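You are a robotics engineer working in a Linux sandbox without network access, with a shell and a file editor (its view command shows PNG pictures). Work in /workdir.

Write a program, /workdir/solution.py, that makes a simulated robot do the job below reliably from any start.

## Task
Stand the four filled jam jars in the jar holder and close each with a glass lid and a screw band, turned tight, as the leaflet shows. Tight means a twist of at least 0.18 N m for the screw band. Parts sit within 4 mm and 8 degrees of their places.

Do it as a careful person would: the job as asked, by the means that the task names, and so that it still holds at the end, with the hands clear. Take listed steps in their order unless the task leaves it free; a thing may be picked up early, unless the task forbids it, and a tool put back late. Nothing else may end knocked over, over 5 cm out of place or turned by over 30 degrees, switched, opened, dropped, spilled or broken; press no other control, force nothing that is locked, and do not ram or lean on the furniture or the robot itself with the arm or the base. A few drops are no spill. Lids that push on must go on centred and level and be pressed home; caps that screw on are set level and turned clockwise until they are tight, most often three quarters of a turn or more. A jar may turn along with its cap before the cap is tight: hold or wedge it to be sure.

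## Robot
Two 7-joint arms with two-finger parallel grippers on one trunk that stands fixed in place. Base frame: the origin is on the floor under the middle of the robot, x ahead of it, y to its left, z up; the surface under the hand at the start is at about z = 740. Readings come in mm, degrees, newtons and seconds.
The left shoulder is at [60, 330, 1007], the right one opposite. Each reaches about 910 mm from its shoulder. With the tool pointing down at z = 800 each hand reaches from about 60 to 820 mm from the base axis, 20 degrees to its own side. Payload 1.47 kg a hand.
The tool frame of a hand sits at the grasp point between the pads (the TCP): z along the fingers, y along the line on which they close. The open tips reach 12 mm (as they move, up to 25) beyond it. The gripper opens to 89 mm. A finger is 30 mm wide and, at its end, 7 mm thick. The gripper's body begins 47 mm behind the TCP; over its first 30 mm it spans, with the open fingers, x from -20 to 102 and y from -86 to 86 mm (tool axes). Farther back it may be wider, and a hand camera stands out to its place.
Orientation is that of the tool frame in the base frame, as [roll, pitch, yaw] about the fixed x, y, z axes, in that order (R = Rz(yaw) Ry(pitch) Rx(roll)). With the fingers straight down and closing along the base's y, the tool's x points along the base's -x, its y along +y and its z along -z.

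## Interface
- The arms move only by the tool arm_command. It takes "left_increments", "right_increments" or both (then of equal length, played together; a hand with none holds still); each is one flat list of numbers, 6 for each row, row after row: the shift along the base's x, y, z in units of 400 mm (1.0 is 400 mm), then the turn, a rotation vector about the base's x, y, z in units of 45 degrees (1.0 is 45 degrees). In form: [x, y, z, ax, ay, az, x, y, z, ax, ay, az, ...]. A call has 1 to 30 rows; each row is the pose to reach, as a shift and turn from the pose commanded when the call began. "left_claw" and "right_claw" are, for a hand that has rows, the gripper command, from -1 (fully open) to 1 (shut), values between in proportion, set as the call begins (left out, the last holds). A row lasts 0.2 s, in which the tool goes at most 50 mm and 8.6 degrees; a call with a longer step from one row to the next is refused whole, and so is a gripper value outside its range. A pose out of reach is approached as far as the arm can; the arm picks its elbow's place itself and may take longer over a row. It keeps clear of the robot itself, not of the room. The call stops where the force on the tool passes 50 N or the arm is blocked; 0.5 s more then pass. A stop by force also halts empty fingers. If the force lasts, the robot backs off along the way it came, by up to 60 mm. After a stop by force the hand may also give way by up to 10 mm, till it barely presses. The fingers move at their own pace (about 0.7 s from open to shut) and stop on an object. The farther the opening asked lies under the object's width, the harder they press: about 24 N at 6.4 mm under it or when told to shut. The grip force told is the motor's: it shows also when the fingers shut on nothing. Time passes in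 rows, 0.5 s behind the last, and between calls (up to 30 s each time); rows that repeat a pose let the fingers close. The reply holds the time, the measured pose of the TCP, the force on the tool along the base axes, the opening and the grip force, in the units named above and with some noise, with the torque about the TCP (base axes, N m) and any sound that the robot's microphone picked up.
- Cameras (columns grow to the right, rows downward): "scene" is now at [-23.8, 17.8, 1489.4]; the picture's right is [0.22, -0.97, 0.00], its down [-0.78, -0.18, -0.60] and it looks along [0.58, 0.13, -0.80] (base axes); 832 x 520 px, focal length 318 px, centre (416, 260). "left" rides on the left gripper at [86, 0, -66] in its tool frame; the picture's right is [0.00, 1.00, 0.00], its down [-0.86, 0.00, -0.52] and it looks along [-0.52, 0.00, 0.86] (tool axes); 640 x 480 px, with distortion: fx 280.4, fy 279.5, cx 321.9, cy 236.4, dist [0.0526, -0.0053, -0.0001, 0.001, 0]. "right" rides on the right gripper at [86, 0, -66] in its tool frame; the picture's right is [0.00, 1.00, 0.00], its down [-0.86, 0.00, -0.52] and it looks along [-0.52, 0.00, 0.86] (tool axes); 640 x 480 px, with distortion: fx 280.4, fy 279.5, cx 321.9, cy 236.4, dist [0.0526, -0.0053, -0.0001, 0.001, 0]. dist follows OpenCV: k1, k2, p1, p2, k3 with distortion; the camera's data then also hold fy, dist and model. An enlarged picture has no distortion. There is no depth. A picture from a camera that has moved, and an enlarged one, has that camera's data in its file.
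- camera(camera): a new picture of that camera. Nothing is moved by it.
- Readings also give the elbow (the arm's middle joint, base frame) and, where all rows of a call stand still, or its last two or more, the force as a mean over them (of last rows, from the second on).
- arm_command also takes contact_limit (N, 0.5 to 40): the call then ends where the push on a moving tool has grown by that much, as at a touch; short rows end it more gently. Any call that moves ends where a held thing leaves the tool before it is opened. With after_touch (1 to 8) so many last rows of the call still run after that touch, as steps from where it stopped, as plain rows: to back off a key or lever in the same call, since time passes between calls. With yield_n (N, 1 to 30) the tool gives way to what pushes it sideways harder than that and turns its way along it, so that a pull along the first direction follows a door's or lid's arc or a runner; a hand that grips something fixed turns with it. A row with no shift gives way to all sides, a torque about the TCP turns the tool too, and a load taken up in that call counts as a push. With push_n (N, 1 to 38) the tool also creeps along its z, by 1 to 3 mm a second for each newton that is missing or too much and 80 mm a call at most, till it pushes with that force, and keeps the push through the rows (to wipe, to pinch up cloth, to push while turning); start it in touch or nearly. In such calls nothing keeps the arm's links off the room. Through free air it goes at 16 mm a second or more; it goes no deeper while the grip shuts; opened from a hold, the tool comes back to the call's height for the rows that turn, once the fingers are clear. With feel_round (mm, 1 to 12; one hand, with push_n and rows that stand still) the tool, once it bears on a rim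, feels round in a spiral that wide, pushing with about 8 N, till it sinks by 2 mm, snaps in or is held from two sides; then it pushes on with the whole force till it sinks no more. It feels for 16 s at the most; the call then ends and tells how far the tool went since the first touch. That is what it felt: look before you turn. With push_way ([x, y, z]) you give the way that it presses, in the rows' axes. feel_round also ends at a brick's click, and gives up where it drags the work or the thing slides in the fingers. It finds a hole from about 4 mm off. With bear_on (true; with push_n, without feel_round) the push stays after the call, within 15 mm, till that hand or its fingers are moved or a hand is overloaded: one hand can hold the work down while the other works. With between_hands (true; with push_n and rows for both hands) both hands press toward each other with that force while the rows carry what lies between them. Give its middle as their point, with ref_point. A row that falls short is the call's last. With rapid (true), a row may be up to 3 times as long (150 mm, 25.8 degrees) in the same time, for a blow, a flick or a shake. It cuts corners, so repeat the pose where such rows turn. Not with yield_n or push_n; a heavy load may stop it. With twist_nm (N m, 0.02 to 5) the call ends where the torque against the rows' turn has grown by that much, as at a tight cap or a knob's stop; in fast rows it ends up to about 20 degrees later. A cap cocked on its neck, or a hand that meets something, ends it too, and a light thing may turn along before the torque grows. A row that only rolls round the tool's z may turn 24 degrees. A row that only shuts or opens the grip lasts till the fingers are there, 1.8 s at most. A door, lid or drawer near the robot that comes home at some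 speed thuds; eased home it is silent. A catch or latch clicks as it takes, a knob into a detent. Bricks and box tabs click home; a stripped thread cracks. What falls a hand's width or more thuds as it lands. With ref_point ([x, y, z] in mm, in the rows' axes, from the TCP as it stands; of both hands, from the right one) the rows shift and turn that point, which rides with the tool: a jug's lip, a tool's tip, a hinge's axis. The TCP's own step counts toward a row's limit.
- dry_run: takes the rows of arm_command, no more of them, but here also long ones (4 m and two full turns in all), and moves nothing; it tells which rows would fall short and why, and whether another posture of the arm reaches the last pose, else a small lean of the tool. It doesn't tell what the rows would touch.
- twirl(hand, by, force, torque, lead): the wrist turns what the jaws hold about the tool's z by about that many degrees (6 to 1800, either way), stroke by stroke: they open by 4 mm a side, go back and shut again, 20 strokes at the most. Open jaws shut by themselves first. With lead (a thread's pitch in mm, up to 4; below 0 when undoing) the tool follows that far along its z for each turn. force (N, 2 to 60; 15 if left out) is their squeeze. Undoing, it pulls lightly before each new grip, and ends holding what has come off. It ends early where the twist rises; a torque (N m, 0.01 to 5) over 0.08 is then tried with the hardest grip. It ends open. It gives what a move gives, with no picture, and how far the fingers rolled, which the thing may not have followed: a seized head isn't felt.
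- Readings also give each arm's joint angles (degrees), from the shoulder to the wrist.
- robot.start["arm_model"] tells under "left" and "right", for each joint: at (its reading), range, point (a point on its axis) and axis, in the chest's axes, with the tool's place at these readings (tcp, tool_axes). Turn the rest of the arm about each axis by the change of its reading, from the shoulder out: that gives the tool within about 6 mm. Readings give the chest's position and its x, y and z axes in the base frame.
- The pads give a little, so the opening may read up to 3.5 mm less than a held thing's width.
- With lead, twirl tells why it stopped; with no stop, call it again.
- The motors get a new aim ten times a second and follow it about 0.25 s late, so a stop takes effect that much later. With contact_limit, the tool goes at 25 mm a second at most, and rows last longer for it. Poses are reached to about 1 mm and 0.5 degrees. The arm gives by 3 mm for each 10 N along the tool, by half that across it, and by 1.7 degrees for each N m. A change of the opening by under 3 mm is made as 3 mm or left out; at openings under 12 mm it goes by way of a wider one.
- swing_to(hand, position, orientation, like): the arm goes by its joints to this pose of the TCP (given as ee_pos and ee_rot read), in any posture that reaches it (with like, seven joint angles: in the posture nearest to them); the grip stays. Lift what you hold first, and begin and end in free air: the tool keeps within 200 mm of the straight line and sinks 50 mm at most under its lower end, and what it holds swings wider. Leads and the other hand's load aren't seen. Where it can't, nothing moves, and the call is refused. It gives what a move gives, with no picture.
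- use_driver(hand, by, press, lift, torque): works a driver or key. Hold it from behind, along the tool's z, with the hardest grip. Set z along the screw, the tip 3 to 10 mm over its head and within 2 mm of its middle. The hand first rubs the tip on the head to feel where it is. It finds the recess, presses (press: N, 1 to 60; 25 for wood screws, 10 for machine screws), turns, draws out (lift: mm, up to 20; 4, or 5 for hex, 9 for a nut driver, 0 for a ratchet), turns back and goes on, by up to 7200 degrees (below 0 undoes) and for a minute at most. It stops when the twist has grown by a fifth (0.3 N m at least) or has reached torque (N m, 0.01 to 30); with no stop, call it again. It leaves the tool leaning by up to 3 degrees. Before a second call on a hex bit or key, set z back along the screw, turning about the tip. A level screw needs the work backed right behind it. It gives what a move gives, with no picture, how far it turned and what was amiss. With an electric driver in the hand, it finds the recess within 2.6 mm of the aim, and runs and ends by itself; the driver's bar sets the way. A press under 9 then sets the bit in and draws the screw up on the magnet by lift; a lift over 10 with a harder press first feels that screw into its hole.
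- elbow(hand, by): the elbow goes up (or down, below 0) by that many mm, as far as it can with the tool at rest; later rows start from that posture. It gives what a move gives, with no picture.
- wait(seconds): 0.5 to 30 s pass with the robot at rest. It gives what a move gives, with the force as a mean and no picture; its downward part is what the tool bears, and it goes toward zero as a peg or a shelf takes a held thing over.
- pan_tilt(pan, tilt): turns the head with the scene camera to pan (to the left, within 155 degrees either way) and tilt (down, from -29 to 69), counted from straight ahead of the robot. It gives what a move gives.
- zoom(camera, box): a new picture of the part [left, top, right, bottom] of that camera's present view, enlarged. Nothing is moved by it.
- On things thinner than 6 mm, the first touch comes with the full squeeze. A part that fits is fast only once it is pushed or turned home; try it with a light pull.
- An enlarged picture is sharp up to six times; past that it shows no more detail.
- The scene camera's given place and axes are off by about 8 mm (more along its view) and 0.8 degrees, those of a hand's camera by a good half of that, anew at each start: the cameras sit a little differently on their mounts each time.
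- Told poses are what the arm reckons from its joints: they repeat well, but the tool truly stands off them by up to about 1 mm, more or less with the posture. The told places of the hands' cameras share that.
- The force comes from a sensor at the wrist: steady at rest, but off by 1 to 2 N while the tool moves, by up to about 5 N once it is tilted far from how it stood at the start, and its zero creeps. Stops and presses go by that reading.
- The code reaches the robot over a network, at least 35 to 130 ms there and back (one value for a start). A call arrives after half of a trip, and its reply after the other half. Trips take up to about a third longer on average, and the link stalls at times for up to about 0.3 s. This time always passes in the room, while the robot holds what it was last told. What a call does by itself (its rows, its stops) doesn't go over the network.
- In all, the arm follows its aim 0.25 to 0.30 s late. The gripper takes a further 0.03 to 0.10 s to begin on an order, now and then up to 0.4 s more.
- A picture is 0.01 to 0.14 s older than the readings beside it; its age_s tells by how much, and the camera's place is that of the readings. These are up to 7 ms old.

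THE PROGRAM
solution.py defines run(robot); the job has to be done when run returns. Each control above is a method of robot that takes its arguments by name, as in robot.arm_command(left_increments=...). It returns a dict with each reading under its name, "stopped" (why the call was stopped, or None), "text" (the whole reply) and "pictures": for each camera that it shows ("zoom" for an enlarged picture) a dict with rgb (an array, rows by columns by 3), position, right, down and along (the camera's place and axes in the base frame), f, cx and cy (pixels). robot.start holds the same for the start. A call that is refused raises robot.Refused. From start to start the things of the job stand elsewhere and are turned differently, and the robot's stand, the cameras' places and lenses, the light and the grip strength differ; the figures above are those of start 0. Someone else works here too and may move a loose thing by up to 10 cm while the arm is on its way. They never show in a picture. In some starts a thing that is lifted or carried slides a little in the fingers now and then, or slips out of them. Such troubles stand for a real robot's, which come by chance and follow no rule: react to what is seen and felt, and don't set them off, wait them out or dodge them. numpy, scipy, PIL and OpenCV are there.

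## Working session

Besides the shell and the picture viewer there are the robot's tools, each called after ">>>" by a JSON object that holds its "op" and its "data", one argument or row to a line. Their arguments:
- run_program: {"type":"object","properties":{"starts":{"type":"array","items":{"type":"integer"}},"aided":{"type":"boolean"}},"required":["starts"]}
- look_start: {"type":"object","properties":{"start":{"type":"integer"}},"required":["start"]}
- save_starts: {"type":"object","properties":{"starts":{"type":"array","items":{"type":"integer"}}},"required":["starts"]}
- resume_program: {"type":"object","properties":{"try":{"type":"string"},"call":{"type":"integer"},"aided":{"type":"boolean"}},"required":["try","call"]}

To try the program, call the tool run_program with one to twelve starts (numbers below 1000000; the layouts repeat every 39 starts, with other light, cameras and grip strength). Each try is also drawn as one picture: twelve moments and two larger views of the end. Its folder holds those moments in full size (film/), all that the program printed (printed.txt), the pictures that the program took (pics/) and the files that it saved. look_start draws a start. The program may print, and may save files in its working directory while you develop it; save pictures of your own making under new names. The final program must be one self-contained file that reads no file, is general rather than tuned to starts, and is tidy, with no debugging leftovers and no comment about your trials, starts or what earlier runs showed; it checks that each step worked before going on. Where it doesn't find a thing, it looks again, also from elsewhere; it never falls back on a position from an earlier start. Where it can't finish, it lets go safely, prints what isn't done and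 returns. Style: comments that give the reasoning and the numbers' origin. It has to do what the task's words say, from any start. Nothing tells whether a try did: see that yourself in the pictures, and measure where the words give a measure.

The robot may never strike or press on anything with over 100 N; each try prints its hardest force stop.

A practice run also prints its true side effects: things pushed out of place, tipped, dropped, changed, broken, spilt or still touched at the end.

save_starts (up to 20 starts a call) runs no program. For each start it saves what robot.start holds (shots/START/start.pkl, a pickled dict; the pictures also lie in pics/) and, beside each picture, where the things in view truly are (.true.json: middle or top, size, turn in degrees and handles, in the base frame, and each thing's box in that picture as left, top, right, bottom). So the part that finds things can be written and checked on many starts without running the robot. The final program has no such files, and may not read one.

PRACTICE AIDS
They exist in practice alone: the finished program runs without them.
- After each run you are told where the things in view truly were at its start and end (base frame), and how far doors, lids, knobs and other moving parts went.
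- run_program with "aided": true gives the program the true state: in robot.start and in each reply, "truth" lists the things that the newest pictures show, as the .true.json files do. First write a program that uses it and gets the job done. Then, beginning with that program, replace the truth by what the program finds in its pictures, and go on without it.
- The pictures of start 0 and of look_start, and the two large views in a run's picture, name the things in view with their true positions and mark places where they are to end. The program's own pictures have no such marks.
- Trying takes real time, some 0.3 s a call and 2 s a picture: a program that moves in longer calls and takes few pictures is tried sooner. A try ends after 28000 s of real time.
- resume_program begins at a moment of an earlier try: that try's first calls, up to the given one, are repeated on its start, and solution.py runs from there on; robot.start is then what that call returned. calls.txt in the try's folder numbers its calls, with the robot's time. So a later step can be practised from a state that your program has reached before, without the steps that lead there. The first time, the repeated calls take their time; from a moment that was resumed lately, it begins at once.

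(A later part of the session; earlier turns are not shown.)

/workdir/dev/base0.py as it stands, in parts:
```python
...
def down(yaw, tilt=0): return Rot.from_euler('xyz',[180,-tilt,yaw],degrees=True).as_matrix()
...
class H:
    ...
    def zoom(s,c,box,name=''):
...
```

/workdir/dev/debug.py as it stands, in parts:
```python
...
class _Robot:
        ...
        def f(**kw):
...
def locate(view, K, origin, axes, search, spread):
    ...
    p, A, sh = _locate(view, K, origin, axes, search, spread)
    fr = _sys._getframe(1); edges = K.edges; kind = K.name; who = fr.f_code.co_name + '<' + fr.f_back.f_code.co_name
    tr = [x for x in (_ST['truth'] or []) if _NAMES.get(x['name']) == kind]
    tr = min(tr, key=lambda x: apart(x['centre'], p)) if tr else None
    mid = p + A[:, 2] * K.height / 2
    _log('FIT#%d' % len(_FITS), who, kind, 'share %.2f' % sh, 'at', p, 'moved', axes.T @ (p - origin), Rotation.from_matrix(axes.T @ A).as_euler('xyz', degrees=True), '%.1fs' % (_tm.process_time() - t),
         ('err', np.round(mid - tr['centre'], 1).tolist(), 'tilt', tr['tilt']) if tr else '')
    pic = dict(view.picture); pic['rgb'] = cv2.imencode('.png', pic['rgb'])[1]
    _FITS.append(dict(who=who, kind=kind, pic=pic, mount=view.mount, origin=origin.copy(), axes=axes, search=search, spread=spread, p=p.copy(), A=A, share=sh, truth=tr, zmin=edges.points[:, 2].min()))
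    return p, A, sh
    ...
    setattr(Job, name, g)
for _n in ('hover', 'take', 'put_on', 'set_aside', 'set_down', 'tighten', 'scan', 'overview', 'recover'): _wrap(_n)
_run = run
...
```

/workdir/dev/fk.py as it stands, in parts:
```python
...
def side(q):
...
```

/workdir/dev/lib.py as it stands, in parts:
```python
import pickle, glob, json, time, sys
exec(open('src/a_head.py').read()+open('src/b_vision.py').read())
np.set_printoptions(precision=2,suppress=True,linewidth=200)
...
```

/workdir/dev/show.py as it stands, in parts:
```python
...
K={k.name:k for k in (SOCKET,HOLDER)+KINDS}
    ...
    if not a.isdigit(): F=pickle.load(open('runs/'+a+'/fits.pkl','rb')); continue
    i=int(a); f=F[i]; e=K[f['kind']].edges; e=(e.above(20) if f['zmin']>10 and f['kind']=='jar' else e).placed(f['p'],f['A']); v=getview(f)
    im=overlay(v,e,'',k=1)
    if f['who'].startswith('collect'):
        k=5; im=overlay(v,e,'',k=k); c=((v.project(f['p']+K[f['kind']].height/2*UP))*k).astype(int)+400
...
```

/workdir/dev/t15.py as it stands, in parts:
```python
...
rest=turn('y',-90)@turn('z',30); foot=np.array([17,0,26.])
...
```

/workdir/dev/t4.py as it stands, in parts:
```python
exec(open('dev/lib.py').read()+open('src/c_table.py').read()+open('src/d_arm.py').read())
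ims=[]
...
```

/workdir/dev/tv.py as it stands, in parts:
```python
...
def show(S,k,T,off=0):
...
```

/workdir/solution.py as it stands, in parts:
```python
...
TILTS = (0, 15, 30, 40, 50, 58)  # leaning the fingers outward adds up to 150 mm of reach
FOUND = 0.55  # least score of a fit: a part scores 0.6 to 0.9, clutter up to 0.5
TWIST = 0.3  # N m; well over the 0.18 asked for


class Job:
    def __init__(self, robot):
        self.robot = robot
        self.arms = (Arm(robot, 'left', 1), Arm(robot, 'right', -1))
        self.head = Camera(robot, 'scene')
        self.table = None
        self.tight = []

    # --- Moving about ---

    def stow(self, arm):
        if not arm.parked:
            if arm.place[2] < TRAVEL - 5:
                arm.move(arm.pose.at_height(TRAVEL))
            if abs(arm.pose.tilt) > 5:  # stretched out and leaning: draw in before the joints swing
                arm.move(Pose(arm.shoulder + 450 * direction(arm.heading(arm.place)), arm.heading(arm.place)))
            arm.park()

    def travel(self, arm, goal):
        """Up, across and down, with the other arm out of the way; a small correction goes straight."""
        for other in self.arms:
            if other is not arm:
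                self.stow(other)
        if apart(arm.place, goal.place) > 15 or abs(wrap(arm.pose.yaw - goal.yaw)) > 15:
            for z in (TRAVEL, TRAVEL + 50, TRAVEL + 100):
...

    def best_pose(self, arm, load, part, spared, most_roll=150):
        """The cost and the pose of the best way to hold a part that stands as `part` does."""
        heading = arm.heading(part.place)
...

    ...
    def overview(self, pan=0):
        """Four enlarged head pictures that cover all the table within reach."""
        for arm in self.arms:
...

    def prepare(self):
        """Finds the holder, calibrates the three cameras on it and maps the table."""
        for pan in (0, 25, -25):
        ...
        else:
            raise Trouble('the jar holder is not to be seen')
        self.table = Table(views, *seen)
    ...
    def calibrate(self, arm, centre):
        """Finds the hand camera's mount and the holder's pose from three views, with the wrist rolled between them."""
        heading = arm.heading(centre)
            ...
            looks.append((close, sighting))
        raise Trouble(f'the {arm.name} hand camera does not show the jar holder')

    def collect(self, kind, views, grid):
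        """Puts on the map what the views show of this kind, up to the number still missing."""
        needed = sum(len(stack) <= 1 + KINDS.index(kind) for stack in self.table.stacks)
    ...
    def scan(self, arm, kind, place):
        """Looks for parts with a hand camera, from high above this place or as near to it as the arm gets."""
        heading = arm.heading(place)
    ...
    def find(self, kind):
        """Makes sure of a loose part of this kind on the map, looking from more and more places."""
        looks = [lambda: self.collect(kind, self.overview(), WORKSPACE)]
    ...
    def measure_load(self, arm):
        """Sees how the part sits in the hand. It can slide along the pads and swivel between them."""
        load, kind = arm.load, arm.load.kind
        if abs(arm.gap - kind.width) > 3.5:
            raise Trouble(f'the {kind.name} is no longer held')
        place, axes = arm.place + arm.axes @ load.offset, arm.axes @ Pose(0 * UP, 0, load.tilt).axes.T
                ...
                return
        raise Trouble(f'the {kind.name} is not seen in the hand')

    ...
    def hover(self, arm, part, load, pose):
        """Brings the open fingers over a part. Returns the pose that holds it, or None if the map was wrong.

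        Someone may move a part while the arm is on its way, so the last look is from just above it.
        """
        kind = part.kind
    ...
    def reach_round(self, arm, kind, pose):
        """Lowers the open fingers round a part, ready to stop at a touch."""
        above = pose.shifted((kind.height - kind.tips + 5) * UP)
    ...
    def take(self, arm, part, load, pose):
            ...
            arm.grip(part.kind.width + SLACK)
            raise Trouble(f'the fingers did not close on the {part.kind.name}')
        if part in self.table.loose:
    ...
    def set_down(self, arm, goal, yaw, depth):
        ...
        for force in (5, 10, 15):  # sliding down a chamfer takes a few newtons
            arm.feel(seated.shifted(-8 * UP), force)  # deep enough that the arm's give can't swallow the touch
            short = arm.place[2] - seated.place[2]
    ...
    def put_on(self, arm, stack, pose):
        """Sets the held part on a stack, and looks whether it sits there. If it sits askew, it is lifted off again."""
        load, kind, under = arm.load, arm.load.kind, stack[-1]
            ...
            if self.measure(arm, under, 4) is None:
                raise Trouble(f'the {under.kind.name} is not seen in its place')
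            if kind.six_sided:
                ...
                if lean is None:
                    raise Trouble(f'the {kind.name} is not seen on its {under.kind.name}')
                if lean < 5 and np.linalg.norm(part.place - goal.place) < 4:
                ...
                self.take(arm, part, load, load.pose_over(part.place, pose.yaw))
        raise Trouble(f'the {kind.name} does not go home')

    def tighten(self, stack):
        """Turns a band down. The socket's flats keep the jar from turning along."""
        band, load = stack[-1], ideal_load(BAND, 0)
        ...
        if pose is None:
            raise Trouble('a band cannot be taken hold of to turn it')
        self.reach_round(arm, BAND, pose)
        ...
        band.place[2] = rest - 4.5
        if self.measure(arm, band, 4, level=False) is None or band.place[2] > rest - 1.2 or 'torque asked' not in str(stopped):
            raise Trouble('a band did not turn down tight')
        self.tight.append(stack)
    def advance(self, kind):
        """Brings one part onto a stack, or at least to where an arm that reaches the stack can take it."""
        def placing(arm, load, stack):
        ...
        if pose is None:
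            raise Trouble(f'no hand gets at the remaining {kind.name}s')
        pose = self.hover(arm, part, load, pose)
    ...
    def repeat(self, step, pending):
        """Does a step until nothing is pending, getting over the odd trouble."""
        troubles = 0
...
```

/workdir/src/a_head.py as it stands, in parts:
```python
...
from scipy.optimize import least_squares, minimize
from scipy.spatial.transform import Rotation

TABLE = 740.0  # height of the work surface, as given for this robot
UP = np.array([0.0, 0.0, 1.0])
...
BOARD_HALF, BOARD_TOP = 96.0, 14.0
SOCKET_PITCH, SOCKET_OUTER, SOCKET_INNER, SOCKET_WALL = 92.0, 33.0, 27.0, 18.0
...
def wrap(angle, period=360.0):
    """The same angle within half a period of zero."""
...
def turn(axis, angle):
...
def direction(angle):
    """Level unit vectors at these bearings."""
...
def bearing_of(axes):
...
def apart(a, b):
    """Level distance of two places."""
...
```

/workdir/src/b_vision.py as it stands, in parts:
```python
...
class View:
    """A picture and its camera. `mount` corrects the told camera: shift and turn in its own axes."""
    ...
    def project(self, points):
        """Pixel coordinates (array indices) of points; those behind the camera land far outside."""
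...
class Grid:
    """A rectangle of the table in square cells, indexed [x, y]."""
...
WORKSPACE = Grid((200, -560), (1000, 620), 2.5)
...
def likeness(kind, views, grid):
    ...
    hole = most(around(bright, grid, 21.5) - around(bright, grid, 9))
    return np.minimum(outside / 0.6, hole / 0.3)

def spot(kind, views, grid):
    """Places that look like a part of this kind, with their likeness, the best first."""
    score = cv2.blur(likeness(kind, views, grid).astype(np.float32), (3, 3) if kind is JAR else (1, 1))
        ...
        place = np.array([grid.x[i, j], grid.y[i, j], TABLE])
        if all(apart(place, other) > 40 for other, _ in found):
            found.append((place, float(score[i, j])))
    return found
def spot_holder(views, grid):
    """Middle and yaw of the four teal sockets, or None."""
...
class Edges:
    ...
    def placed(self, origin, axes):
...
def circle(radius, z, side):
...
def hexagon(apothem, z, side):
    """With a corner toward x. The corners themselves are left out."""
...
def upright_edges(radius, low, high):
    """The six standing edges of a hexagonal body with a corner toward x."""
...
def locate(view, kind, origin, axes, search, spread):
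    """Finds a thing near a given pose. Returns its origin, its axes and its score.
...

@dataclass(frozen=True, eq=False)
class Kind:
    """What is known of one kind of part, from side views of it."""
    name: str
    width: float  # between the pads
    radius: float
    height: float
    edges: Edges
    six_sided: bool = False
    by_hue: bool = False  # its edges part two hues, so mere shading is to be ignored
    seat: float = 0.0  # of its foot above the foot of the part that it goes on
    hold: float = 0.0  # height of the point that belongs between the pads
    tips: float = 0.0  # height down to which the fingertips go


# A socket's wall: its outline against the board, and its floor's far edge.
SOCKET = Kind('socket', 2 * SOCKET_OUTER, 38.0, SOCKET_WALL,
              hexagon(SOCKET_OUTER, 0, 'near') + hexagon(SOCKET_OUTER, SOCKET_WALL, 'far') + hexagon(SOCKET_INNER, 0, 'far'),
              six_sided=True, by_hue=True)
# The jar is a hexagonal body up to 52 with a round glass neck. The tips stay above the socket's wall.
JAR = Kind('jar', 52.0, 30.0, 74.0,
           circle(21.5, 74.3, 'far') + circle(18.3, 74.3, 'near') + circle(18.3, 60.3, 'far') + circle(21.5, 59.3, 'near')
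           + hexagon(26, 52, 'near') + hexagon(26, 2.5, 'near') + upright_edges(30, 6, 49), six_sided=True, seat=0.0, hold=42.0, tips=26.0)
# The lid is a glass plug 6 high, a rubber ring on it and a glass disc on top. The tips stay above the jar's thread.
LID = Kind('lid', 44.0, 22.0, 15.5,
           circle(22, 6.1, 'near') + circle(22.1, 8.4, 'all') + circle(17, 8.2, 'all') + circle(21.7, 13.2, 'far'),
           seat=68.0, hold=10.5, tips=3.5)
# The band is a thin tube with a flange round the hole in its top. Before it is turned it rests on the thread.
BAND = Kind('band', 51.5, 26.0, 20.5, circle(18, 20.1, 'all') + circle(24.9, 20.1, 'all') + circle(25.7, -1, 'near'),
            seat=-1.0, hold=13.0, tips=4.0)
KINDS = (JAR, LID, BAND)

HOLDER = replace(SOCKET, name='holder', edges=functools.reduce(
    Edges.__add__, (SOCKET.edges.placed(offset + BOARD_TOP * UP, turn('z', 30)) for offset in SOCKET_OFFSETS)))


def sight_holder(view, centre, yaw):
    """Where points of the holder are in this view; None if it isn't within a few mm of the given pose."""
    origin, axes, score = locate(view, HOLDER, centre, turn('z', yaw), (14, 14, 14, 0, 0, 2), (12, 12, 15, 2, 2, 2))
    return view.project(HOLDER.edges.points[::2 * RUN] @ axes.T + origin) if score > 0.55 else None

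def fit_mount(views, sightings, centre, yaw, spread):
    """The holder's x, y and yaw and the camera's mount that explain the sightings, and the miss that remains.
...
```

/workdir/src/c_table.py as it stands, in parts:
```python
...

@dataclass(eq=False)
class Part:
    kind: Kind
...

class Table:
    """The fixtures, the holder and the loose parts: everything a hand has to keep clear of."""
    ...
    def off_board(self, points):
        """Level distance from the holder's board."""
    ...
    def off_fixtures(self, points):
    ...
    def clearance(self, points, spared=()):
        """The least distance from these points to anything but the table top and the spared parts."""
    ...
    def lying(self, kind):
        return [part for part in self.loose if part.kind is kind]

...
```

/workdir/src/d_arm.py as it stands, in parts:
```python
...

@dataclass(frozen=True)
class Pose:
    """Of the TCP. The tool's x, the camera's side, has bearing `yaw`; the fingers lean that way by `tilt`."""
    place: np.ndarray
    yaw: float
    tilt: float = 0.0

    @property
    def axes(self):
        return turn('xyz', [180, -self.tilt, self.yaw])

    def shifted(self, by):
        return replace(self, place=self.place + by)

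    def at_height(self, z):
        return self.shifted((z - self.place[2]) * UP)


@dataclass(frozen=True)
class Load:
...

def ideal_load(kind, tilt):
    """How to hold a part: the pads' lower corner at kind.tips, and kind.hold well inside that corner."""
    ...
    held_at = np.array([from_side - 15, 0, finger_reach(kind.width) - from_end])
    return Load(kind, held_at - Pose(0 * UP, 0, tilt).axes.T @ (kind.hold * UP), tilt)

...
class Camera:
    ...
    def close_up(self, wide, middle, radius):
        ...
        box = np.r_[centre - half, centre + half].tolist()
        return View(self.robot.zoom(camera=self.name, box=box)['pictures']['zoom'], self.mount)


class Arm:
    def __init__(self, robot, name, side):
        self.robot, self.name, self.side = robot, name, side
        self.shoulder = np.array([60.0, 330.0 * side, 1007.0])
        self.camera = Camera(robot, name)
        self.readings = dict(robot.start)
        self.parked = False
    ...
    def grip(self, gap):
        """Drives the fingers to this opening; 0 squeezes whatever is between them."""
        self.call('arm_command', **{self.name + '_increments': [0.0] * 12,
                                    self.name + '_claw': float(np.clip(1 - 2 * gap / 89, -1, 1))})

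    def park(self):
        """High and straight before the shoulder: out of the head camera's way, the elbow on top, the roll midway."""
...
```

View /workdir/out/g.png

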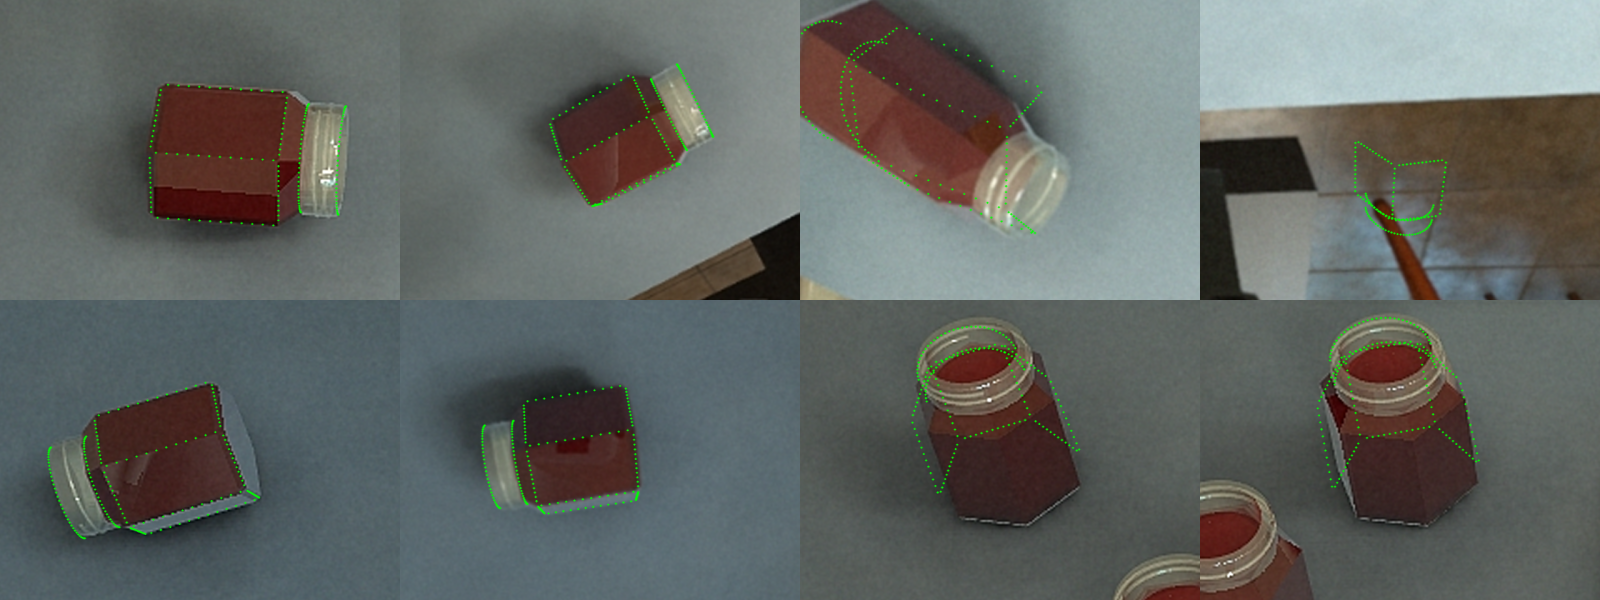

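```bash
cd /workdir && cp -r src /tmp/src_020 && python - <<'EOF'
p='src/a_head.py'; s=open(p).read()
s=s.replace("from scipy.spatial.transform","from scipy.spatial import KDTree\nfrom scipy.spatial.transform")
open(p,'w').write(s)

p='src/b_vision.py'; s=open(p).read()
s=s.replace("    return np.minimum(outside / 0.6, hole / 0.3)","    return np.minimum(outside / 0.6, hole / 0.3 + 0.5)  # in an upturned one little of the hole shows")
a=s.index("@dataclass(frozen=True, eq=False)\nclass Kind"); b=s.index("HOLDER = replace")
s=s[:a]+'''@dataclass(frozen=True, eq=False)
class Kind:
    """What is known of one kind of part, measured in side views of it."""
    name: str
    width: float  # between the pads
    radius: float
    height: float
    edges: Edges
    facets: int = 0  # in so many ways round the pads fit it; 0 if it is round
    by_hue: bool = False  # its edges part two hues, so mere shading is to be ignored
    seat: float = 0.0  # of its foot above the foot of the part that it goes on
    hold: float = 0.0  # height of the point that belongs between the pads
    tips: float = 0.0  # height down to which the fingertips go
    fallen: tuple = ()  # of a fallen part: its proper kind, and where its foot and axes now lie


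# A socket's wall: its outline against the board, and its floor's far edge.
SOCKET = Kind('socket', 2 * SOCKET_OUTER, 38.0, SOCKET_WALL,
              hexagon(SOCKET_OUTER, 0, 'near') + hexagon(SOCKET_OUTER, SOCKET_WALL, 'far')
              + hexagon(SOCKET_INNER, 0, 'far'), facets=6, by_hue=True)
# The jar is a hexagonal body up to 52 with a round glass neck. The tips stay above the socket's wall.
JAR_BODY = (hexagon(26, 2.5, 'near') + upright_edges(30, 6, 49) + hexagon(26, 52, 'near')
            + circle(21.5, 59.3, 'near'))
JAR = Kind('jar', 52.0, 30.0, 74.0,
           JAR_BODY + circle(18.3, 60.3, 'far') + circle(21.5, 74.3, 'far') + circle(18.3, 74.3, 'near'),
           facets=6, hold=42.0, tips=26.0)
# The lid is a glass plug 6 high, a rubber ring on it and a glass disc on top. The tips stay above the jar's thread.
LID = Kind('lid', 44.0, 22.0, 15.5,
           circle(22, 6.1, 'near') + circle(22.1, 8.4, 'all') + circle(17, 8.2, 'all') + circle(21.7, 13.2, 'far'),
           seat=68.0, hold=10.5, tips=3.5)
# The band is a thin tube with a flange round the hole in its top. Before it is turned it rests on the thread.
BAND = Kind('band', 51.5, 26.0, 20.5, circle(18, 20.1, 'all') + circle(24.9, 20.1, 'all') + circle(25.7, -1, 'near'),
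            seat=-1.0, hold=13.0, tips=4.0)
KINDS = (JAR, LID, BAND)

# How the parts may come to lie after a fall: a lid or a band upside down, a jar on a flat side.
# That is held across two corners and near its foot, which leaves its shoulder to the other hand.
ON_SIDE = (np.array([17.0, 0.0, 26.0]), turn('y', -90) @ turn('z', 30))
FALLEN = {
    JAR: Kind('jar', 60.0, 58.0, 52.0, (JAR_BODY + circle(21.5, 74.3, 'near')).placed(*ON_SIDE),
              facets=2, hold=26.0, tips=16.0, fallen=(JAR, *ON_SIDE)),
    LID: replace(LID, hold=7.5, tips=2.5, fallen=(LID, LID.height * UP, turn('y', 180)),
                 edges=circle(21.7, 2.3, 'near') + circle(22, 7.1, 'near') + circle(22, 9.4, 'all')
                 + circle(17, 9.4, 'near') + circle(16.3, 15.5, 'far')),
    BAND: replace(BAND, fallen=(BAND, BAND.height * UP, turn('y', 180)),
                  edges=circle(25.2, 0.5, 'near') + circle(18, 1, 'far') + circle(25.6, 21, 'all')
                  + circle(23.3, 21, 'all')),
}

'''+s[b:]
s=s.replace('''def sight_holder(''','''def recognise(view, kind, place, reach):
    """Fits a part, upright or fallen, to the table within `reach` of a place. Returns kind, place, yaw and score."""
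    fits = []
    for guise in (kind, FALLEN[kind]):
        turns = 180 / guise.facets * (2 if guise.fallen else 1) if guise.facets else 0  # a lying jar has two unlike ends
        origin, axes, score = locate(view, guise, place, np.eye(3), (reach, reach, 0, 0, 0, turns),
                                     (5, 5, 0, 0, 0, min(turns, 10)))
        fits.append((guise, origin, bearing_of(axes), score))
    if kind is not LID:
        return max(fits, key=lambda fit: fit[3])
    # A lid's edges are much alike either way up, but its ring is redder than its middle by 0.3 to 0.4
    # when it is seen through the glass and by 0.8 when it lies bare.
    tones = view.tones()
    ring, middle = (np.median(cv2.remap(tones[..., 0] - tones[..., 1], pixels[None], None, cv2.INTER_LINEAR))
                    for radius in (19.6, 8)
                    for pixels in [view.project(circle(radius, 8.8, 'all').points + fits[0][1]).astype(np.float32)])
    return fits[int(ring - middle > 0.58)]


def sight_holder(''')
open(p,'w').write(s)

p='src/c_table.py'; s=open(p).read()
a=s.index("@dataclass(eq=False)\nclass Part"); b=s.index("class Table")
s=s[:a]+'''FOUND = 0.55  # least score of a fit: a part scores 0.6 to 0.9, clutter up to 0.5


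@dataclass(eq=False)
class Part:
    kind: Kind
    place: np.ndarray  # under its middle
    yaw: float = 0.0
    failed: tuple = ()  # yaws at which the hand didn't get hold of it

    def measure(self, view, search, level=True):
        """Sets the place from a close picture. Returns the lean, or None if the part isn't there.

        Where it is known to stand level at a known height, the fit is surer for being told so.
        """
        kind, turns = self.kind, 12 if self.kind.facets else 0
        if kind is JAR and self.place[2] > TABLE + 5:  # a socket or a hand hides its foot
            kind = replace(kind, edges=kind.edges.above(SOCKET_WALL + 2))
        place, axes, score = locate(view, kind, self.place, turn('z', self.yaw), (search, search, 0, 0, 0, turns),
                                    (5, 5, *((0.7, 0, 0) if level else (2, 3, 3)), turns / 2))
        if score < FOUND:
            return None
        place = place + kind.height / 2 * (axes[:, 2] - UP)
        self.place, self.yaw = np.r_[place[:2], self.place[2] if level else place[2]], bearing_of(axes)
        return math.degrees(math.acos(min(axes[2, 2], 1.0)))


'''+s[b:]
s=s.replace("if part.kind is kind]","if part.kind in (kind, FALLEN[kind])]")
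open(p,'w').write(s)

p='src/d_arm.py'; s=open(p).read()
a=s.index("@dataclass(frozen=True)\nclass Load"); b=s.index("def ideal_load")
s=s[:a]+'''@dataclass(frozen=True)
class Load:
    """A part in the hand: its foot and its axes, both in tool axes."""
    kind: Kind
    offset: np.ndarray
    axes: np.ndarray

    @property
    def tilt(self):
        """The tilt of the tool at which the part is level."""
        return math.degrees(math.atan2(self.axes[0, 2], -self.axes[2, 2]))

    def pose_over(self, place, yaw):
        """The tool's pose when the part stands at this place."""
        pose = Pose(place, yaw, self.tilt)
        return pose.shifted(-pose.axes @ self.offset)


'''+s[b:]
s=s.replace("""    return Load(kind, held_at - Pose(0 * UP, 0, tilt).axes.T @ (kind.hold * UP), tilt)""","""    axes = Pose(0 * UP, 0, tilt).axes.T
    return Load(kind, held_at - kind.hold * axes[:, 2], axes)""")
s=s.replace('''    def shifted(self, by):
        return replace(self, place''','''    def hand(self, gap):
        """Points on the gripper at this opening."""
        return self.place + hand_outline(gap) @ self.axes.T

    def shifted(self, by):
        return replace(self, place''')
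s=s.replace('''        return View(self.robot.zoom(camera=self.name, box=box)['pictures']['zoom'], self.mount)
''','''        return View(self.robot.zoom(camera=self.name, box=box)['pictures']['zoom'], self.mount)

    def look_at(self, part):
        kind = part.kind
        return self.close_up(self.view(), part.place + kind.height / 2 * UP, kind.radius + kind.height / 4 + 16)
''')
s=s.replace('''    @property
    def force(self):
        return np.array(self.readings[self.name + '_ft_force'])
''','''    def holds(self, kind):
        """The pads' give and a band's flutes keep the opening within 3.5 of the width."""
        return abs(self.gap - kind.width) < 3.5

    def carried(self, load):
        """The part in the hand, as it stands now."""
        return Part(load.kind, self.place + self.axes @ load.offset, bearing_of(self.axes @ load.axes))
''')
a=s.index("    def park(self)")
s=s[:a]+'''    def swing(self, goal, like):
        """Goes by the joints, into the posture nearest to `like`, which is given for the left arm."""
        mirrored = [angle * (self.side if joint % 2 == 0 else 1) for joint, angle in enumerate(like)]
        orientation = [180, -goal.tilt, goal.yaw]
        stopped = self.call('swing_to', hand=self.name, position=goal.place.tolist(), orientation=orientation,
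                            like=mirrored)
        if stopped:
            raise Trouble(f'the {self.name} arm was {stopped}')

    def park(self):
        if not self.parked:
            self.swing(self.rest, (0, -11, 0, 107, 0, 84, 0))  # the elbow on top, the roll midway
            self.parked = True
'''
s=s.replace('''        self.camera = Camera(robot, name)
''','''        self.rest = Pose(np.array([480.0, 350.0 * side, 1100.0]), 0.0)  # out of the head camera's way
        self.camera = Camera(robot, name)
''')
open(p,'w').write(s)
EOF
cat > src/e_job.py <<'EOF'


# ---------------------------------------------------------------------------------------------
# The job
# ---------------------------------------------------------------------------------------------

TRAVEL = TABLE + 160  # TCP height at which a held jar passes 15 mm and more over a closed one
SLACK = 12.0  # the fingers open this much wider than a part
ASIDE = 55.0  # held back by this much, a part doesn't hide the place where it is to go
TILTS = (0, 15, 30, 40, 50, 58)  # leaning the fingers outward adds up to 150 mm of reach
MEETING = np.array([400.0, 0.0, 1170.0])  # one hand reaches this from above, the other from below, clear of the jars
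TWIST = 0.3  # N m; well over the 0.18 asked for


class Job:
    def __init__(self, robot):
        self.robot = robot
        self.arms = (Arm(robot, 'left', 1), Arm(robot, 'right', -1))
        self.head = Camera(robot, 'scene')
        self.table = None
        self.tight = []

    # --- Moving about ---

    def other(self, arm):
        return self.arms[arm is self.arms[0]]

    def lift(self, arm):
        if arm.place[2] < TRAVEL - 5:
            arm.move(arm.pose.at_height(TRAVEL), step=25)

    def stow(self, arm):
        self.lift(arm)
        if arm.place[2] < TRAVEL + 120 and arm.pose.tilt > 5:  # stretched out low: draw in before the joints swing
            arm.move(Pose(arm.shoulder + 450 * direction(arm.heading(arm.place)), arm.heading(arm.place)))
        arm.park()

    def travel(self, arm, goal):
        """Up, across and down, with the other arm out of the way; a small correction goes straight."""
        self.stow(self.other(arm))
        if apart(arm.place, goal.place) > 15 or abs(wrap(arm.pose.yaw - goal.yaw)) > 15:
            for z in (TRAVEL, TRAVEL + 50, TRAVEL + 100):
                start, end = (pose.at_height(max(z, pose.place[2])) for pose in (arm.pose, goal))
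                if all(self.table.off_fixtures(pose.hand(89)).min() > 10 for pose in arm.line(start, end, 20)):
                    break
            for pose in (start, end):
                if np.linalg.norm(pose.place - arm.place) > 5 or abs(wrap(arm.pose.yaw - pose.yaw)) > 5:
                    arm.move(pose)
            if end.place[2] - goal.place[2] < 1:
                return
        arm.move(goal)

    def ways_round(self, load, part):
        return [load.pose_over(part.place, part.yaw + angle) for angle in range(0, 360, 360 // (load.kind.facets or 24))]

    def best_pose(self, arm, load, part, spared, most_roll=150):
        """The cost and the pose of the best way to hold a part that stands as `part` does."""
        best = (math.inf, None)
        for pose in self.ways_round(load, part):
            high = pose.at_height(TRAVEL)
            poses = [pose, high] + [high.shifted(-ASIDE * direction(pose.yaw))] * (part.place[2] > TABLE + 5)
            if all(map(arm.reaches, poses)) and abs(arm.roll(pose)) < (most_roll if abs(load.tilt) < 20 else 65):
                room = min(self.table.clearance(pose.hand(load.kind.width + SLACK), spared),
                           self.table.clearance(arm.wrist(pose)) - 60, arm.wrist(pose)[2] - TABLE - 60)
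                # Room counts most; then a wrist that needn't lean, turn far or be stretched to the end.
                cost = (300 / np.clip(room, 0.1, 25) + abs(load.tilt) + abs(arm.roll(pose) - arm.roll(arm.pose)) / 50
                        + max(max(map(arm.stretch, poses)) - 632, 0)
                        + 40 * sum(abs(wrap(pose.yaw - yaw, 180)) < 35 for yaw in part.failed))
                if room > 2 and cost < best[0]:
                    best = (cost, pose)
        return best

    # --- Looking ---

    def overview(self, pan=0):
        """Four enlarged head pictures that cover all the table within reach."""
        for arm in self.arms:
            self.stow(arm)
        self.robot.pan_tilt(pan=pan, tilt=52)
        wide = self.head.view()
        return [self.head.close_up(wide, np.array([x, y, TABLE]), 212) for x in (430, 760) for y in (-260, 290)]

    def prepare(self):
        """Finds the holder, calibrates the three cameras on it and maps the table."""
        for pan in (0, 25, -25):
            views = self.overview(pan)
            seen = spot_holder(views, WORKSPACE)
            close = seen and self.head.close_up(self.head.view(), seen[0], 120)
            sighting = seen and sight_holder(close, *seen)
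            if sighting is not None:
                break
        else:
            raise Trouble('the jar holder is not to be seen')
        self.table = Table(views, *seen)
        centre, yaw = seen
        for arm in reversed(self.arms):
            centre, yaw = self.calibrate(arm, centre)
        # The holder is known by now; the head camera is off by about 8 mm, more along its view, and 0.8 degrees.
        self.head.mount = fit_mount([close], [sighting], centre, yaw, (0.1, 0.1, 0.1, 8, 8, 14, 0.8, 0.8, 0.8))[2]
        views = [View(view.picture, self.head.mount) for view in views]
        self.table = Table(views, centre, yaw)
        for kind in reversed(KINDS):
            self.collect(kind, views, WORKSPACE)

    def calibrate(self, arm, centre):
        """Finds the hand camera's mount and the holder's pose from three views, with the wrist rolled between them."""
        heading = arm.heading(centre)
        station = centre - max(apart(centre, arm.shoulder) - 630, 0) * direction(heading)
        spread = (20, 20, 5, 5, 5, 7, 0.5, 0.5, 0.5)  # the mount is off by about 5 mm and 0.5 degrees
        looks = []
        for roll, sideways in ((-100, 50), (0, -50), (100, 50), (50, 0), (-50, 0), (-100, -50)):
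            bearing = heading + roll * arm.side
            self.travel(arm, Pose(station + sideways * direction(bearing + 90), bearing).at_height(TRAVEL))
            wide = arm.camera.view()
            seen = spot_holder([wide], Grid(centre - 180, centre + 180, 2.5))
            close = seen and arm.camera.close_up(wide, seen[0] + BOARD_TOP * UP, 105)
            sighting = seen and sight_holder(close, *seen)
            if sighting is None:
                continue
            for earlier in itertools.combinations(looks, 2):
                *pose, mount, miss = fit_mount(*zip(*earlier, (close, sighting)), *seen, spread)
                if miss < 0.3:  # three true sightings agree to about 0.1 mm
                    arm.camera.mount = mount
                    return pose
            looks.append((close, sighting))
        raise Trouble(f'the {arm.name} hand camera does not show the jar holder')

    def collect(self, kind, views, grid):
        """Puts on the map what the views show of this kind, up to the number still missing."""
        table = self.table
        needed = sum(len(stack) <= 1 + KINDS.index(kind) for stack in table.stacks)
        for place in spot(kind, views, grid):
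            if len(table.lying(kind)) < needed and table.off_fixtures(place) > 0 and table.off_board(place) > 0:
                view = min(views, key=lambda view: np.abs(view.project(place) / [view.width, view.height] - 0.5).max())
                # A jar's red patch stretches along the line of sight, so it may stand well off its middle.
                guise, place, yaw, score = recognise(view, kind, place, 32 if kind is JAR else 6)
                if score > FOUND and table.has_room_for(place) and not table.hides(place + guise.hold * UP, view):
                    table.loose.append(Part(guise, place, yaw))

    def scan(self, arm, kind, place):
        """Looks for parts with a hand camera, from high above this place or as near to it as the arm gets."""
        heading = arm.heading(place)
        station = arm.shoulder + np.clip(apart(place, arm.shoulder), 300, 620) * direction(heading)
        self.travel(arm, Pose(station, heading).at_height(TRAVEL + 70))
        self.collect(kind, [arm.camera.view()], Grid(place - 200, place + 200, 2.5))

    def find(self, kind):
        """Makes sure of a loose part of this kind on the map, looking from more and more places."""
        looks = [lambda: self.collect(kind, self.overview(), WORKSPACE)]
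        for arm in self.arms:  # the filled holder hides some of the table from the head
            for x, y in ((700, 100), (700, 350), (400, 350), (400, 100)):
                looks.append(functools.partial(self.scan, arm, kind, np.array([x, y * arm.side, TABLE])))
        for look in looks:
            if not self.table.lying(kind):
                look()
        return bool(self.table.lying(kind))

    def measure_load(self, arm):
        """Sees how the part sits in the hand. It can slide along the pads and swivel between them."""
        kind, part = arm.load.kind, arm.carried(arm.load)
        if not arm.holds(kind):
            raise Trouble(f'the {kind.name} is no longer held')
        view = arm.camera.look_at(part)
        # Clutter behind the part can mimic a small swivel, so one is looked for only if no slide explains the picture.
        for search, swivel in (((4, 0, 8, 0, 0, 0), 0), ((12, 0, 16, 0, 24, 0), 4)):
            place, axes, score = locate(view, kind, part.place, arm.axes @ arm.load.axes, search, (4, 1, 4, 0, swivel, 0))
            if score > FOUND:
                arm.load = Load(kind, arm.axes.T @ (place - arm.place), arm.axes.T @ axes)
                return
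        raise Trouble(f'the {kind.name} is not seen in the hand')

    # --- Handling ---

    def hover(self, arm, part, load, pose):
        """Brings the open fingers over a part. Returns the pose that holds it, or None if the map was wrong.

        Someone may move a part while the arm is on its way, so the last look is from just above it.
        """
        kind, before, loose = part.kind, replace(part), part in self.table.loose
        arm.grip(kind.width + SLACK)
        self.travel(arm, pose.shifted((kind.height - kind.tips + 10) * UP))
        view = arm.camera.look_at(part)
        if loose and not kind.facets:  # from close by it is plain which way up it lies
            part.kind = recognise(view, kind.proper, part.place, 7)[0]
        if part.measure(view, 7) is None:
            if loose:
                self.table.loose.remove(part)
                self.scan(arm, kind.proper, part.place)
            return None
        turned = wrap(part.yaw - before.yaw)
        if part.kind is not kind or apart(before.place, part.place) > 6 or abs(turned) > 8:
            return None
        return load.pose_over(part.place, pose.yaw + turned)

    def reach_round(self, arm, part, pose):
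        """Lowers the open fingers round a part, ready to stop at a touch."""
        above = pose.shifted((part.kind.height - part.kind.tips + 5) * UP)
        arm.move(above)
        if arm.feel(pose, 4, step=4):
            part.failed += (pose.yaw,)
            arm.move(above)
            raise Trouble(f'the fingers met something beside a {part.kind.name}')

    def take(self, arm, part, load, pose):
        """Grips the part under the open fingers."""
        self.reach_round(arm, part, pose)
        arm.grip(0)
        if not arm.holds(part.kind):
            part.failed += (pose.yaw,)
            arm.grip(part.kind.width + SLACK)
            raise Trouble(f'the fingers did not close on the {part.kind.name}')
        if part in self.table.loose:
            self.table.loose.remove(part)
        offset = arm.axes.T @ (part.place - arm.place) * [1, 0, 1]  # closing centres it between the pads
        end_for_end = turn('z', 180 * round((part.yaw - pose.yaw) / 180))  # which matters for a lying jar
        arm.load = Load(part.kind, offset, load.axes @ end_for_end)

    def stand_up(self, giver):
        """Turns the fallen part in this hand upright in mid-air, where the other hand takes it from above."""
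        taker, held = self.other(giver), giver.load
        kind, foot, axes = held.kind.fallen
        upright = Load(kind, held.offset + held.axes @ foot, held.axes @ axes)
        # The giver's fingers point toward the taker's side or upward.
        offer = upright.pose_over(MEETING - kind.hold * UP, -math.copysign(90, upright.tilt) * giver.side)
        # On a jar the taker's tips stay 4 mm above the giver's pads; on a flat part they go between them.
        load = ideal_load(replace(kind, tips=36.0) if kind is JAR else kind, 0)
        self.stow(giver)
        giver.swing(offer, (15, 30, 0, 120, 120, 110, 0))  # the forearm rolled, so that the wrist bends sideways
        part = giver.carried(upright)
        givers_hand = KDTree(offer.hand(held.kind.width + SLACK))
        pose = max((pose for pose in self.ways_round(load, part) if abs(taker.roll(pose)) < 130),
                   key=lambda pose: givers_hand.query(pose.hand(kind.width + SLACK))[0].min())
        above = pose.shifted(45 * UP)
        away = taker.rest.at_height(above.place[2])
        taker.grip(kind.width + SLACK)
        try:
            taker.move(away)
            taker.move(above)
            if part.measure(taker.camera.look_at(part), 7, level=False) is None:
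                raise Trouble(f'the {kind.name} is not seen in the other hand')
            self.take(taker, part, load, load.pose_over(part.place, pose.yaw))
            giver.grip(held.kind.width + SLACK)
            giver.load = None
        finally:
            taker.move(taker.pose.at_height(above.place[2]), step=10)
            taker.move(away)
            giver.park()
        self.measure_load(taker)

    def set_down(self, arm, goal, yaw, depth, leeway):
        """Lowers the held part onto `goal`, whose last `depth` mm are a close fit.

        Lets go if it comes to bear within `leeway` of the right height, and tells whether it did.
        """
        kind, seated = arm.load.kind, arm.load.pose_over(goal, yaw)
        arm.move(seated.shifted((depth + leeway + 2) * UP), step=10)
        for force in (5, 10, 15):  # sliding down a chamfer takes a few newtons
            arm.feel(seated.shifted(-8 * UP), force)  # deep enough that the arm's give can't swallow the touch
            short = arm.place[2] - seated.place[2]
            if not 2.5 < short < depth - 1:  # home, or flat on the rim, where force is no help
                break
        if not arm.holds(kind):
            raise Trouble(f'the {kind.name} is no longer held')
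        if abs(short) > leeway:
            return False
        arm.grip(kind.width + SLACK)
        arm.load = None
        arm.move(arm.pose.shifted((kind.height - kind.tips + 15) * UP), step=15)
        return True

    def set_aside(self, arm, takers):
        """Puts the held part on a free spot of the table that these arms reach with upright fingers."""
        load, table = arm.load, self.table
        spots = [place for x in range(340, 700, 30) for y in range(-300, 301, 30) for place in [np.array([x, y, TABLE])]
                 if all(taker.stretch(Pose(place, 0).at_height(TRAVEL)) < 620 for taker in takers)
                 and table.clearance(place) > load.kind.radius + 10]
        for place in sorted(spots, key=lambda place: apart(place, arm.place) / 20 - min(table.clearance(place), 90)):
            _, pose = self.best_pose(arm, load, Part(load.kind, place, arm.heading(place)), ())
            if pose:
                self.travel(arm, pose.shifted(30 * UP))
                if self.set_down(arm, place, pose.yaw, 0, 15):  # it may have slid down in the fingers
                    table.loose.append(replace(arm.carried(load), place=place))
                    return
        raise Trouble(f'there is no free spot for the {load.kind.name}')

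    def goal_on(self, stack, kind):
        return Part(kind, stack[-1].place + kind.seat * UP, stack[-1].yaw)

    def put_on(self, arm, stack, yaw):
        """Sets the held part on a stack, and looks whether it sits there. If it sits askew, it is lifted off again."""
        kind, under = arm.load.kind, stack[-1]
        depth = under.kind.height - kind.seat
        for _ in range(4):
            pose, before = arm.load.pose_over(under.place, yaw), replace(under)
            self.travel(arm, pose.at_height(TRAVEL).shifted(-ASIDE * direction(yaw)))
            if under.measure(arm.camera.look_at(under), 4) is None:
                raise Trouble(f'the {under.kind.name} is not seen in its place')
            if kind.facets:
                yaw += wrap(under.yaw - before.yaw)
            goal = self.goal_on(stack, kind)
            self.travel(arm, arm.load.pose_over(goal.place + (depth + 15) * UP, yaw))
            self.measure_load(arm)
            load = ideal_load(kind, arm.load.tilt)
            # A fingertip may meet the jar's rim 3 mm before the lid does, but the lid's plug is guided by then.
            if self.set_down(arm, goal.place, yaw, depth, 4.5):
                part = replace(goal)
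                lean = part.measure(arm.camera.look_at(part), 6, level=False)
                if lean is None:
                    raise Trouble(f'the {kind.name} is not seen on its {under.kind.name}')
                if lean < 5 and np.linalg.norm(part.place - goal.place) < 4:
                    part.place[2] = goal.place[2]
                    stack.append(part)
                    return
                self.take(arm, part, load, load.pose_over(part.place, yaw))
        raise Trouble(f'the {kind.name} does not go home')

    def advance(self, kind):
        """Brings one part onto a stack, or at least to where an arm that reaches the stack can take it."""
        def placing(arm, load, stack):
            return self.best_pose(arm, load, self.goal_on(stack, kind), stack)

        def takers(stack):
            return [arm for arm in self.arms if placing(arm, ideal_load(kind, 0), stack)[1]]

        # The stacks that only one arm reaches come first, while there is still a choice of parts.
        stack = min(self.table.waiting_for(kind), key=lambda stack: (len(takers(stack)), -stack[0].place[0]))
        ways = []
        for arm, tilt in itertools.product(self.arms, TILTS):
            onward = min(placing(arm, ideal_load(kind, tilt), stack)[0], 100)
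            for part in self.table.lying(kind):
                load = ideal_load(part.kind, tilt)
                cost, pose = self.best_pose(arm, load, part, [part])
                ways.append((cost + 8 * arm.parked + (100 if part.kind.fallen else onward), arm, part, load, pose))
        _, arm, part, load, pose = min(ways, key=lambda way: way[0])
        if pose is None:  # they may have been misjudged from afar, so they are to be looked for anew
            self.table.loose = [part for part in self.table.loose if part.kind.proper is not kind]
            raise Trouble(f'no hand gets at the remaining {kind.name}s')
        pose = self.hover(arm, part, load, pose)
        if pose is None:
            return
        self.take(arm, part, load, pose)
        self.lift(arm)
        self.measure_load(arm)
        if part.kind.fallen:
            self.stand_up(arm)
            arm = self.other(arm)
        cost, pose = placing(arm, arm.load, stack)
        if cost < 120:
            self.put_on(arm, stack, pose.yaw)
        else:
            self.set_aside(arm, takers(stack))

    def tighten(self, stack):
        """Turns a band down. The socket's flats keep the jar from turning along."""
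        band, load = stack[-1], ideal_load(BAND, 0)
        # The strokes go about 90 degrees either way, so the wrist begins near the middle of its range.
        _, pose, arm = min(((cost + 10 * arm.parked, pose, arm) for arm in self.arms
                            for cost, pose in [self.best_pose(arm, load, band, stack, 50)]), key=lambda way: way[0])
        pose = pose and self.hover(arm, band, load, pose)
        if pose is None:
            raise Trouble('a band cannot be taken hold of to turn it')
        self.reach_round(arm, band, pose)
        for _ in range(3):
            stopped = arm.call('twirl', hand=arm.name, by=720, force=15, torque=TWIST, lead=3.5)
            if stopped:
                break
        arm.move(arm.pose.shifted(32 * UP), step=15)
        # A turn and a quarter draws it down by 4.5. One that jams askew resists too, but stays up.
        untouched = self.goal_on(stack[:-1], BAND).place[2]
        band.place[2] = untouched - 4.5
        seen = band.measure(arm.camera.look_at(band), 4, level=False) is not None
        if not seen or band.place[2] > untouched - 1.2 or 'torque asked' not in str(stopped):
            raise Trouble('a band did not turn down tight')
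        self.tight.append(stack)

    def tighten_next(self):
        """The band that was tried goes to the back, so that a stubborn one doesn't hold up the others."""
        stack = self.slack()[0]
        self.table.stacks.remove(stack)
        self.table.stacks.append(stack)
        self.tighten(stack)

    def slack(self):
        return [stack for stack in self.table.stacks if stack[-1].kind is BAND and stack not in self.tight]

    # --- Seeing it through ---

    def recover(self):
        """After a trouble: nothing in the hands, the hands above everything, and what has fallen on the map."""
        for arm in self.arms:
            if arm.load and arm.holds(arm.load.kind):
                self.set_aside(arm, [arm])
            self.lift(arm)
            if arm.load:
                lost, arm.load = arm.load.kind.proper, None
                self.collect(lost, self.overview(), WORKSPACE)

    def repeat(self, step, pending):
        """Does a step until nothing is pending, getting over the odd trouble."""
        troubles, troubled = 0, False
        for _ in range(40):
            try:
                if troubled:
                    self.recover()
                troubled = False
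                if troubles > 6 or not pending():
                    return
                step()
            except (Trouble, self.robot.Refused) as trouble:
                print(f'Trouble: {trouble}.')
                troubles, troubled = troubles + 1, True

    def work(self):
        def ready():
            return self.head.mount.any()

        self.repeat(self.prepare, lambda: not ready())
        if ready():
            for kind in KINDS:  # the leaflet's order
                self.repeat(lambda: self.advance(kind), lambda: self.table.waiting_for(kind) and self.find(kind))
            self.repeat(self.tighten_next, self.slack)
        for arm in self.arms:
            self.repeat(lambda: self.stow(arm), lambda: not arm.parked)

    def report(self):
        stacks = self.table.stacks if self.table else []
        done = {f'{kind.name}s in place': sum(len(stack) > 1 + step for stack in stacks)
                for step, kind in enumerate(KINDS)} | {'bands tight': len(self.tight)}
        undone = [f'{count} of 4 {what}' for what, count in done.items() if count < 4]
        print(f'Not done: only {", ".join(undone)}.' if undone else 'All four jars are closed tight.')


def run(robot):
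    job = Job(robot)
    job.work()
    job.report()
EOF
python - <<'EOF'
p='/workdir/src/b_vision.py'; s=open(p).read()
s=s.replace('''where its foot and axes now lie
''','''where its foot and axes now lie

    @property
    def proper(self):
        return self.fallen[0] if self.fallen else self
''')
s=s.replace('''with their likeness, the best first''','''the best first''').replace("for other, _ in found","for other in found").replace("found.append((place, float(score[i, j])))","found.append(place)")
open(p,'w').write(s)
p='/workdir/src/c_table.py'; s=open(p).read()
s=s.replace("if part.kind in (kind, FALLEN[kind])]","if part.kind.proper is kind]")
open(p,'w').write(s)
p='/workdir/src/d_arm.py'; s=open(p).read()
s=s.replace('''        self.call('arm_command', **{self.name + '_increments': [0.0] * 12,
                                    self.name + '_claw': float(np.clip(1 - 2 * gap / 89, -1, 1))})''','''        if abs(self.gap - gap) > 3 or gap == 0:  # smaller changes aren't made
            parked = self.parked
            self.call('arm_command', **{self.name + '_increments': [0.0] * 12, self.name + '_claw': 1 - 2 * gap / 89})
            self.parked = parked''')
open(p,'w').write(s)
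p='/workdir/src/e_job.py'; s=open(p).read()
s=s.replace("load = ideal_load(replace(kind, tips=36.0) if kind is JAR else kind, 0)","load = ideal_load(replace(kind, tips=36.0) if kind is JAR else kind, 0)")
open(p,'w').write(s)
p='/workdir/dev/debug.py'; s=open(p).read()
s=s.replace("'recover')","'recover', 'stand_up')")
s=s.replace("mid = p + A[:, 2] * K.height / 2\n","mid = p + A[:, 2] * K.height / 2\n    if K.fallen: mid = p + A @ (K.fallen[1] + K.fallen[2][:, 2] * K.fallen[0].height / 2)\n")
s=s.replace("who, kind, 'share","who, kind + '*' * bool(K.fallen), 'share").replace("zmin=edges","fallen=bool(K.fallen), zmin=edges")
s=s.replace("fr = _sys._getframe(1);","fr = _sys._getframe(1);")
open(p,'w').write(s)
p='/workdir/dev/show.py'; s=open(p).read()
s=s.replace("e=K[f['kind']].edges;","e=(FALLEN[K[f['kind']]] if f.get('fallen') else K[f['kind']]).edges;").replace("f['who'].startswith('collect')","'collect' in f['who']")
open(p,'w').write(s)
EOF
./build.sh; grep -n 'the held thing' runs/020_start47/calls.txt | head; sed -n '38,42p' runs/020_start47/calls.txt | cut -c1-150
```

```text
1258 solution.py
38 71.0 s arm_command
39 72.8 s arm_command
40 74.3 s arm_command
41 76.0 s swing_to
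42 78.2 s arm_command
```

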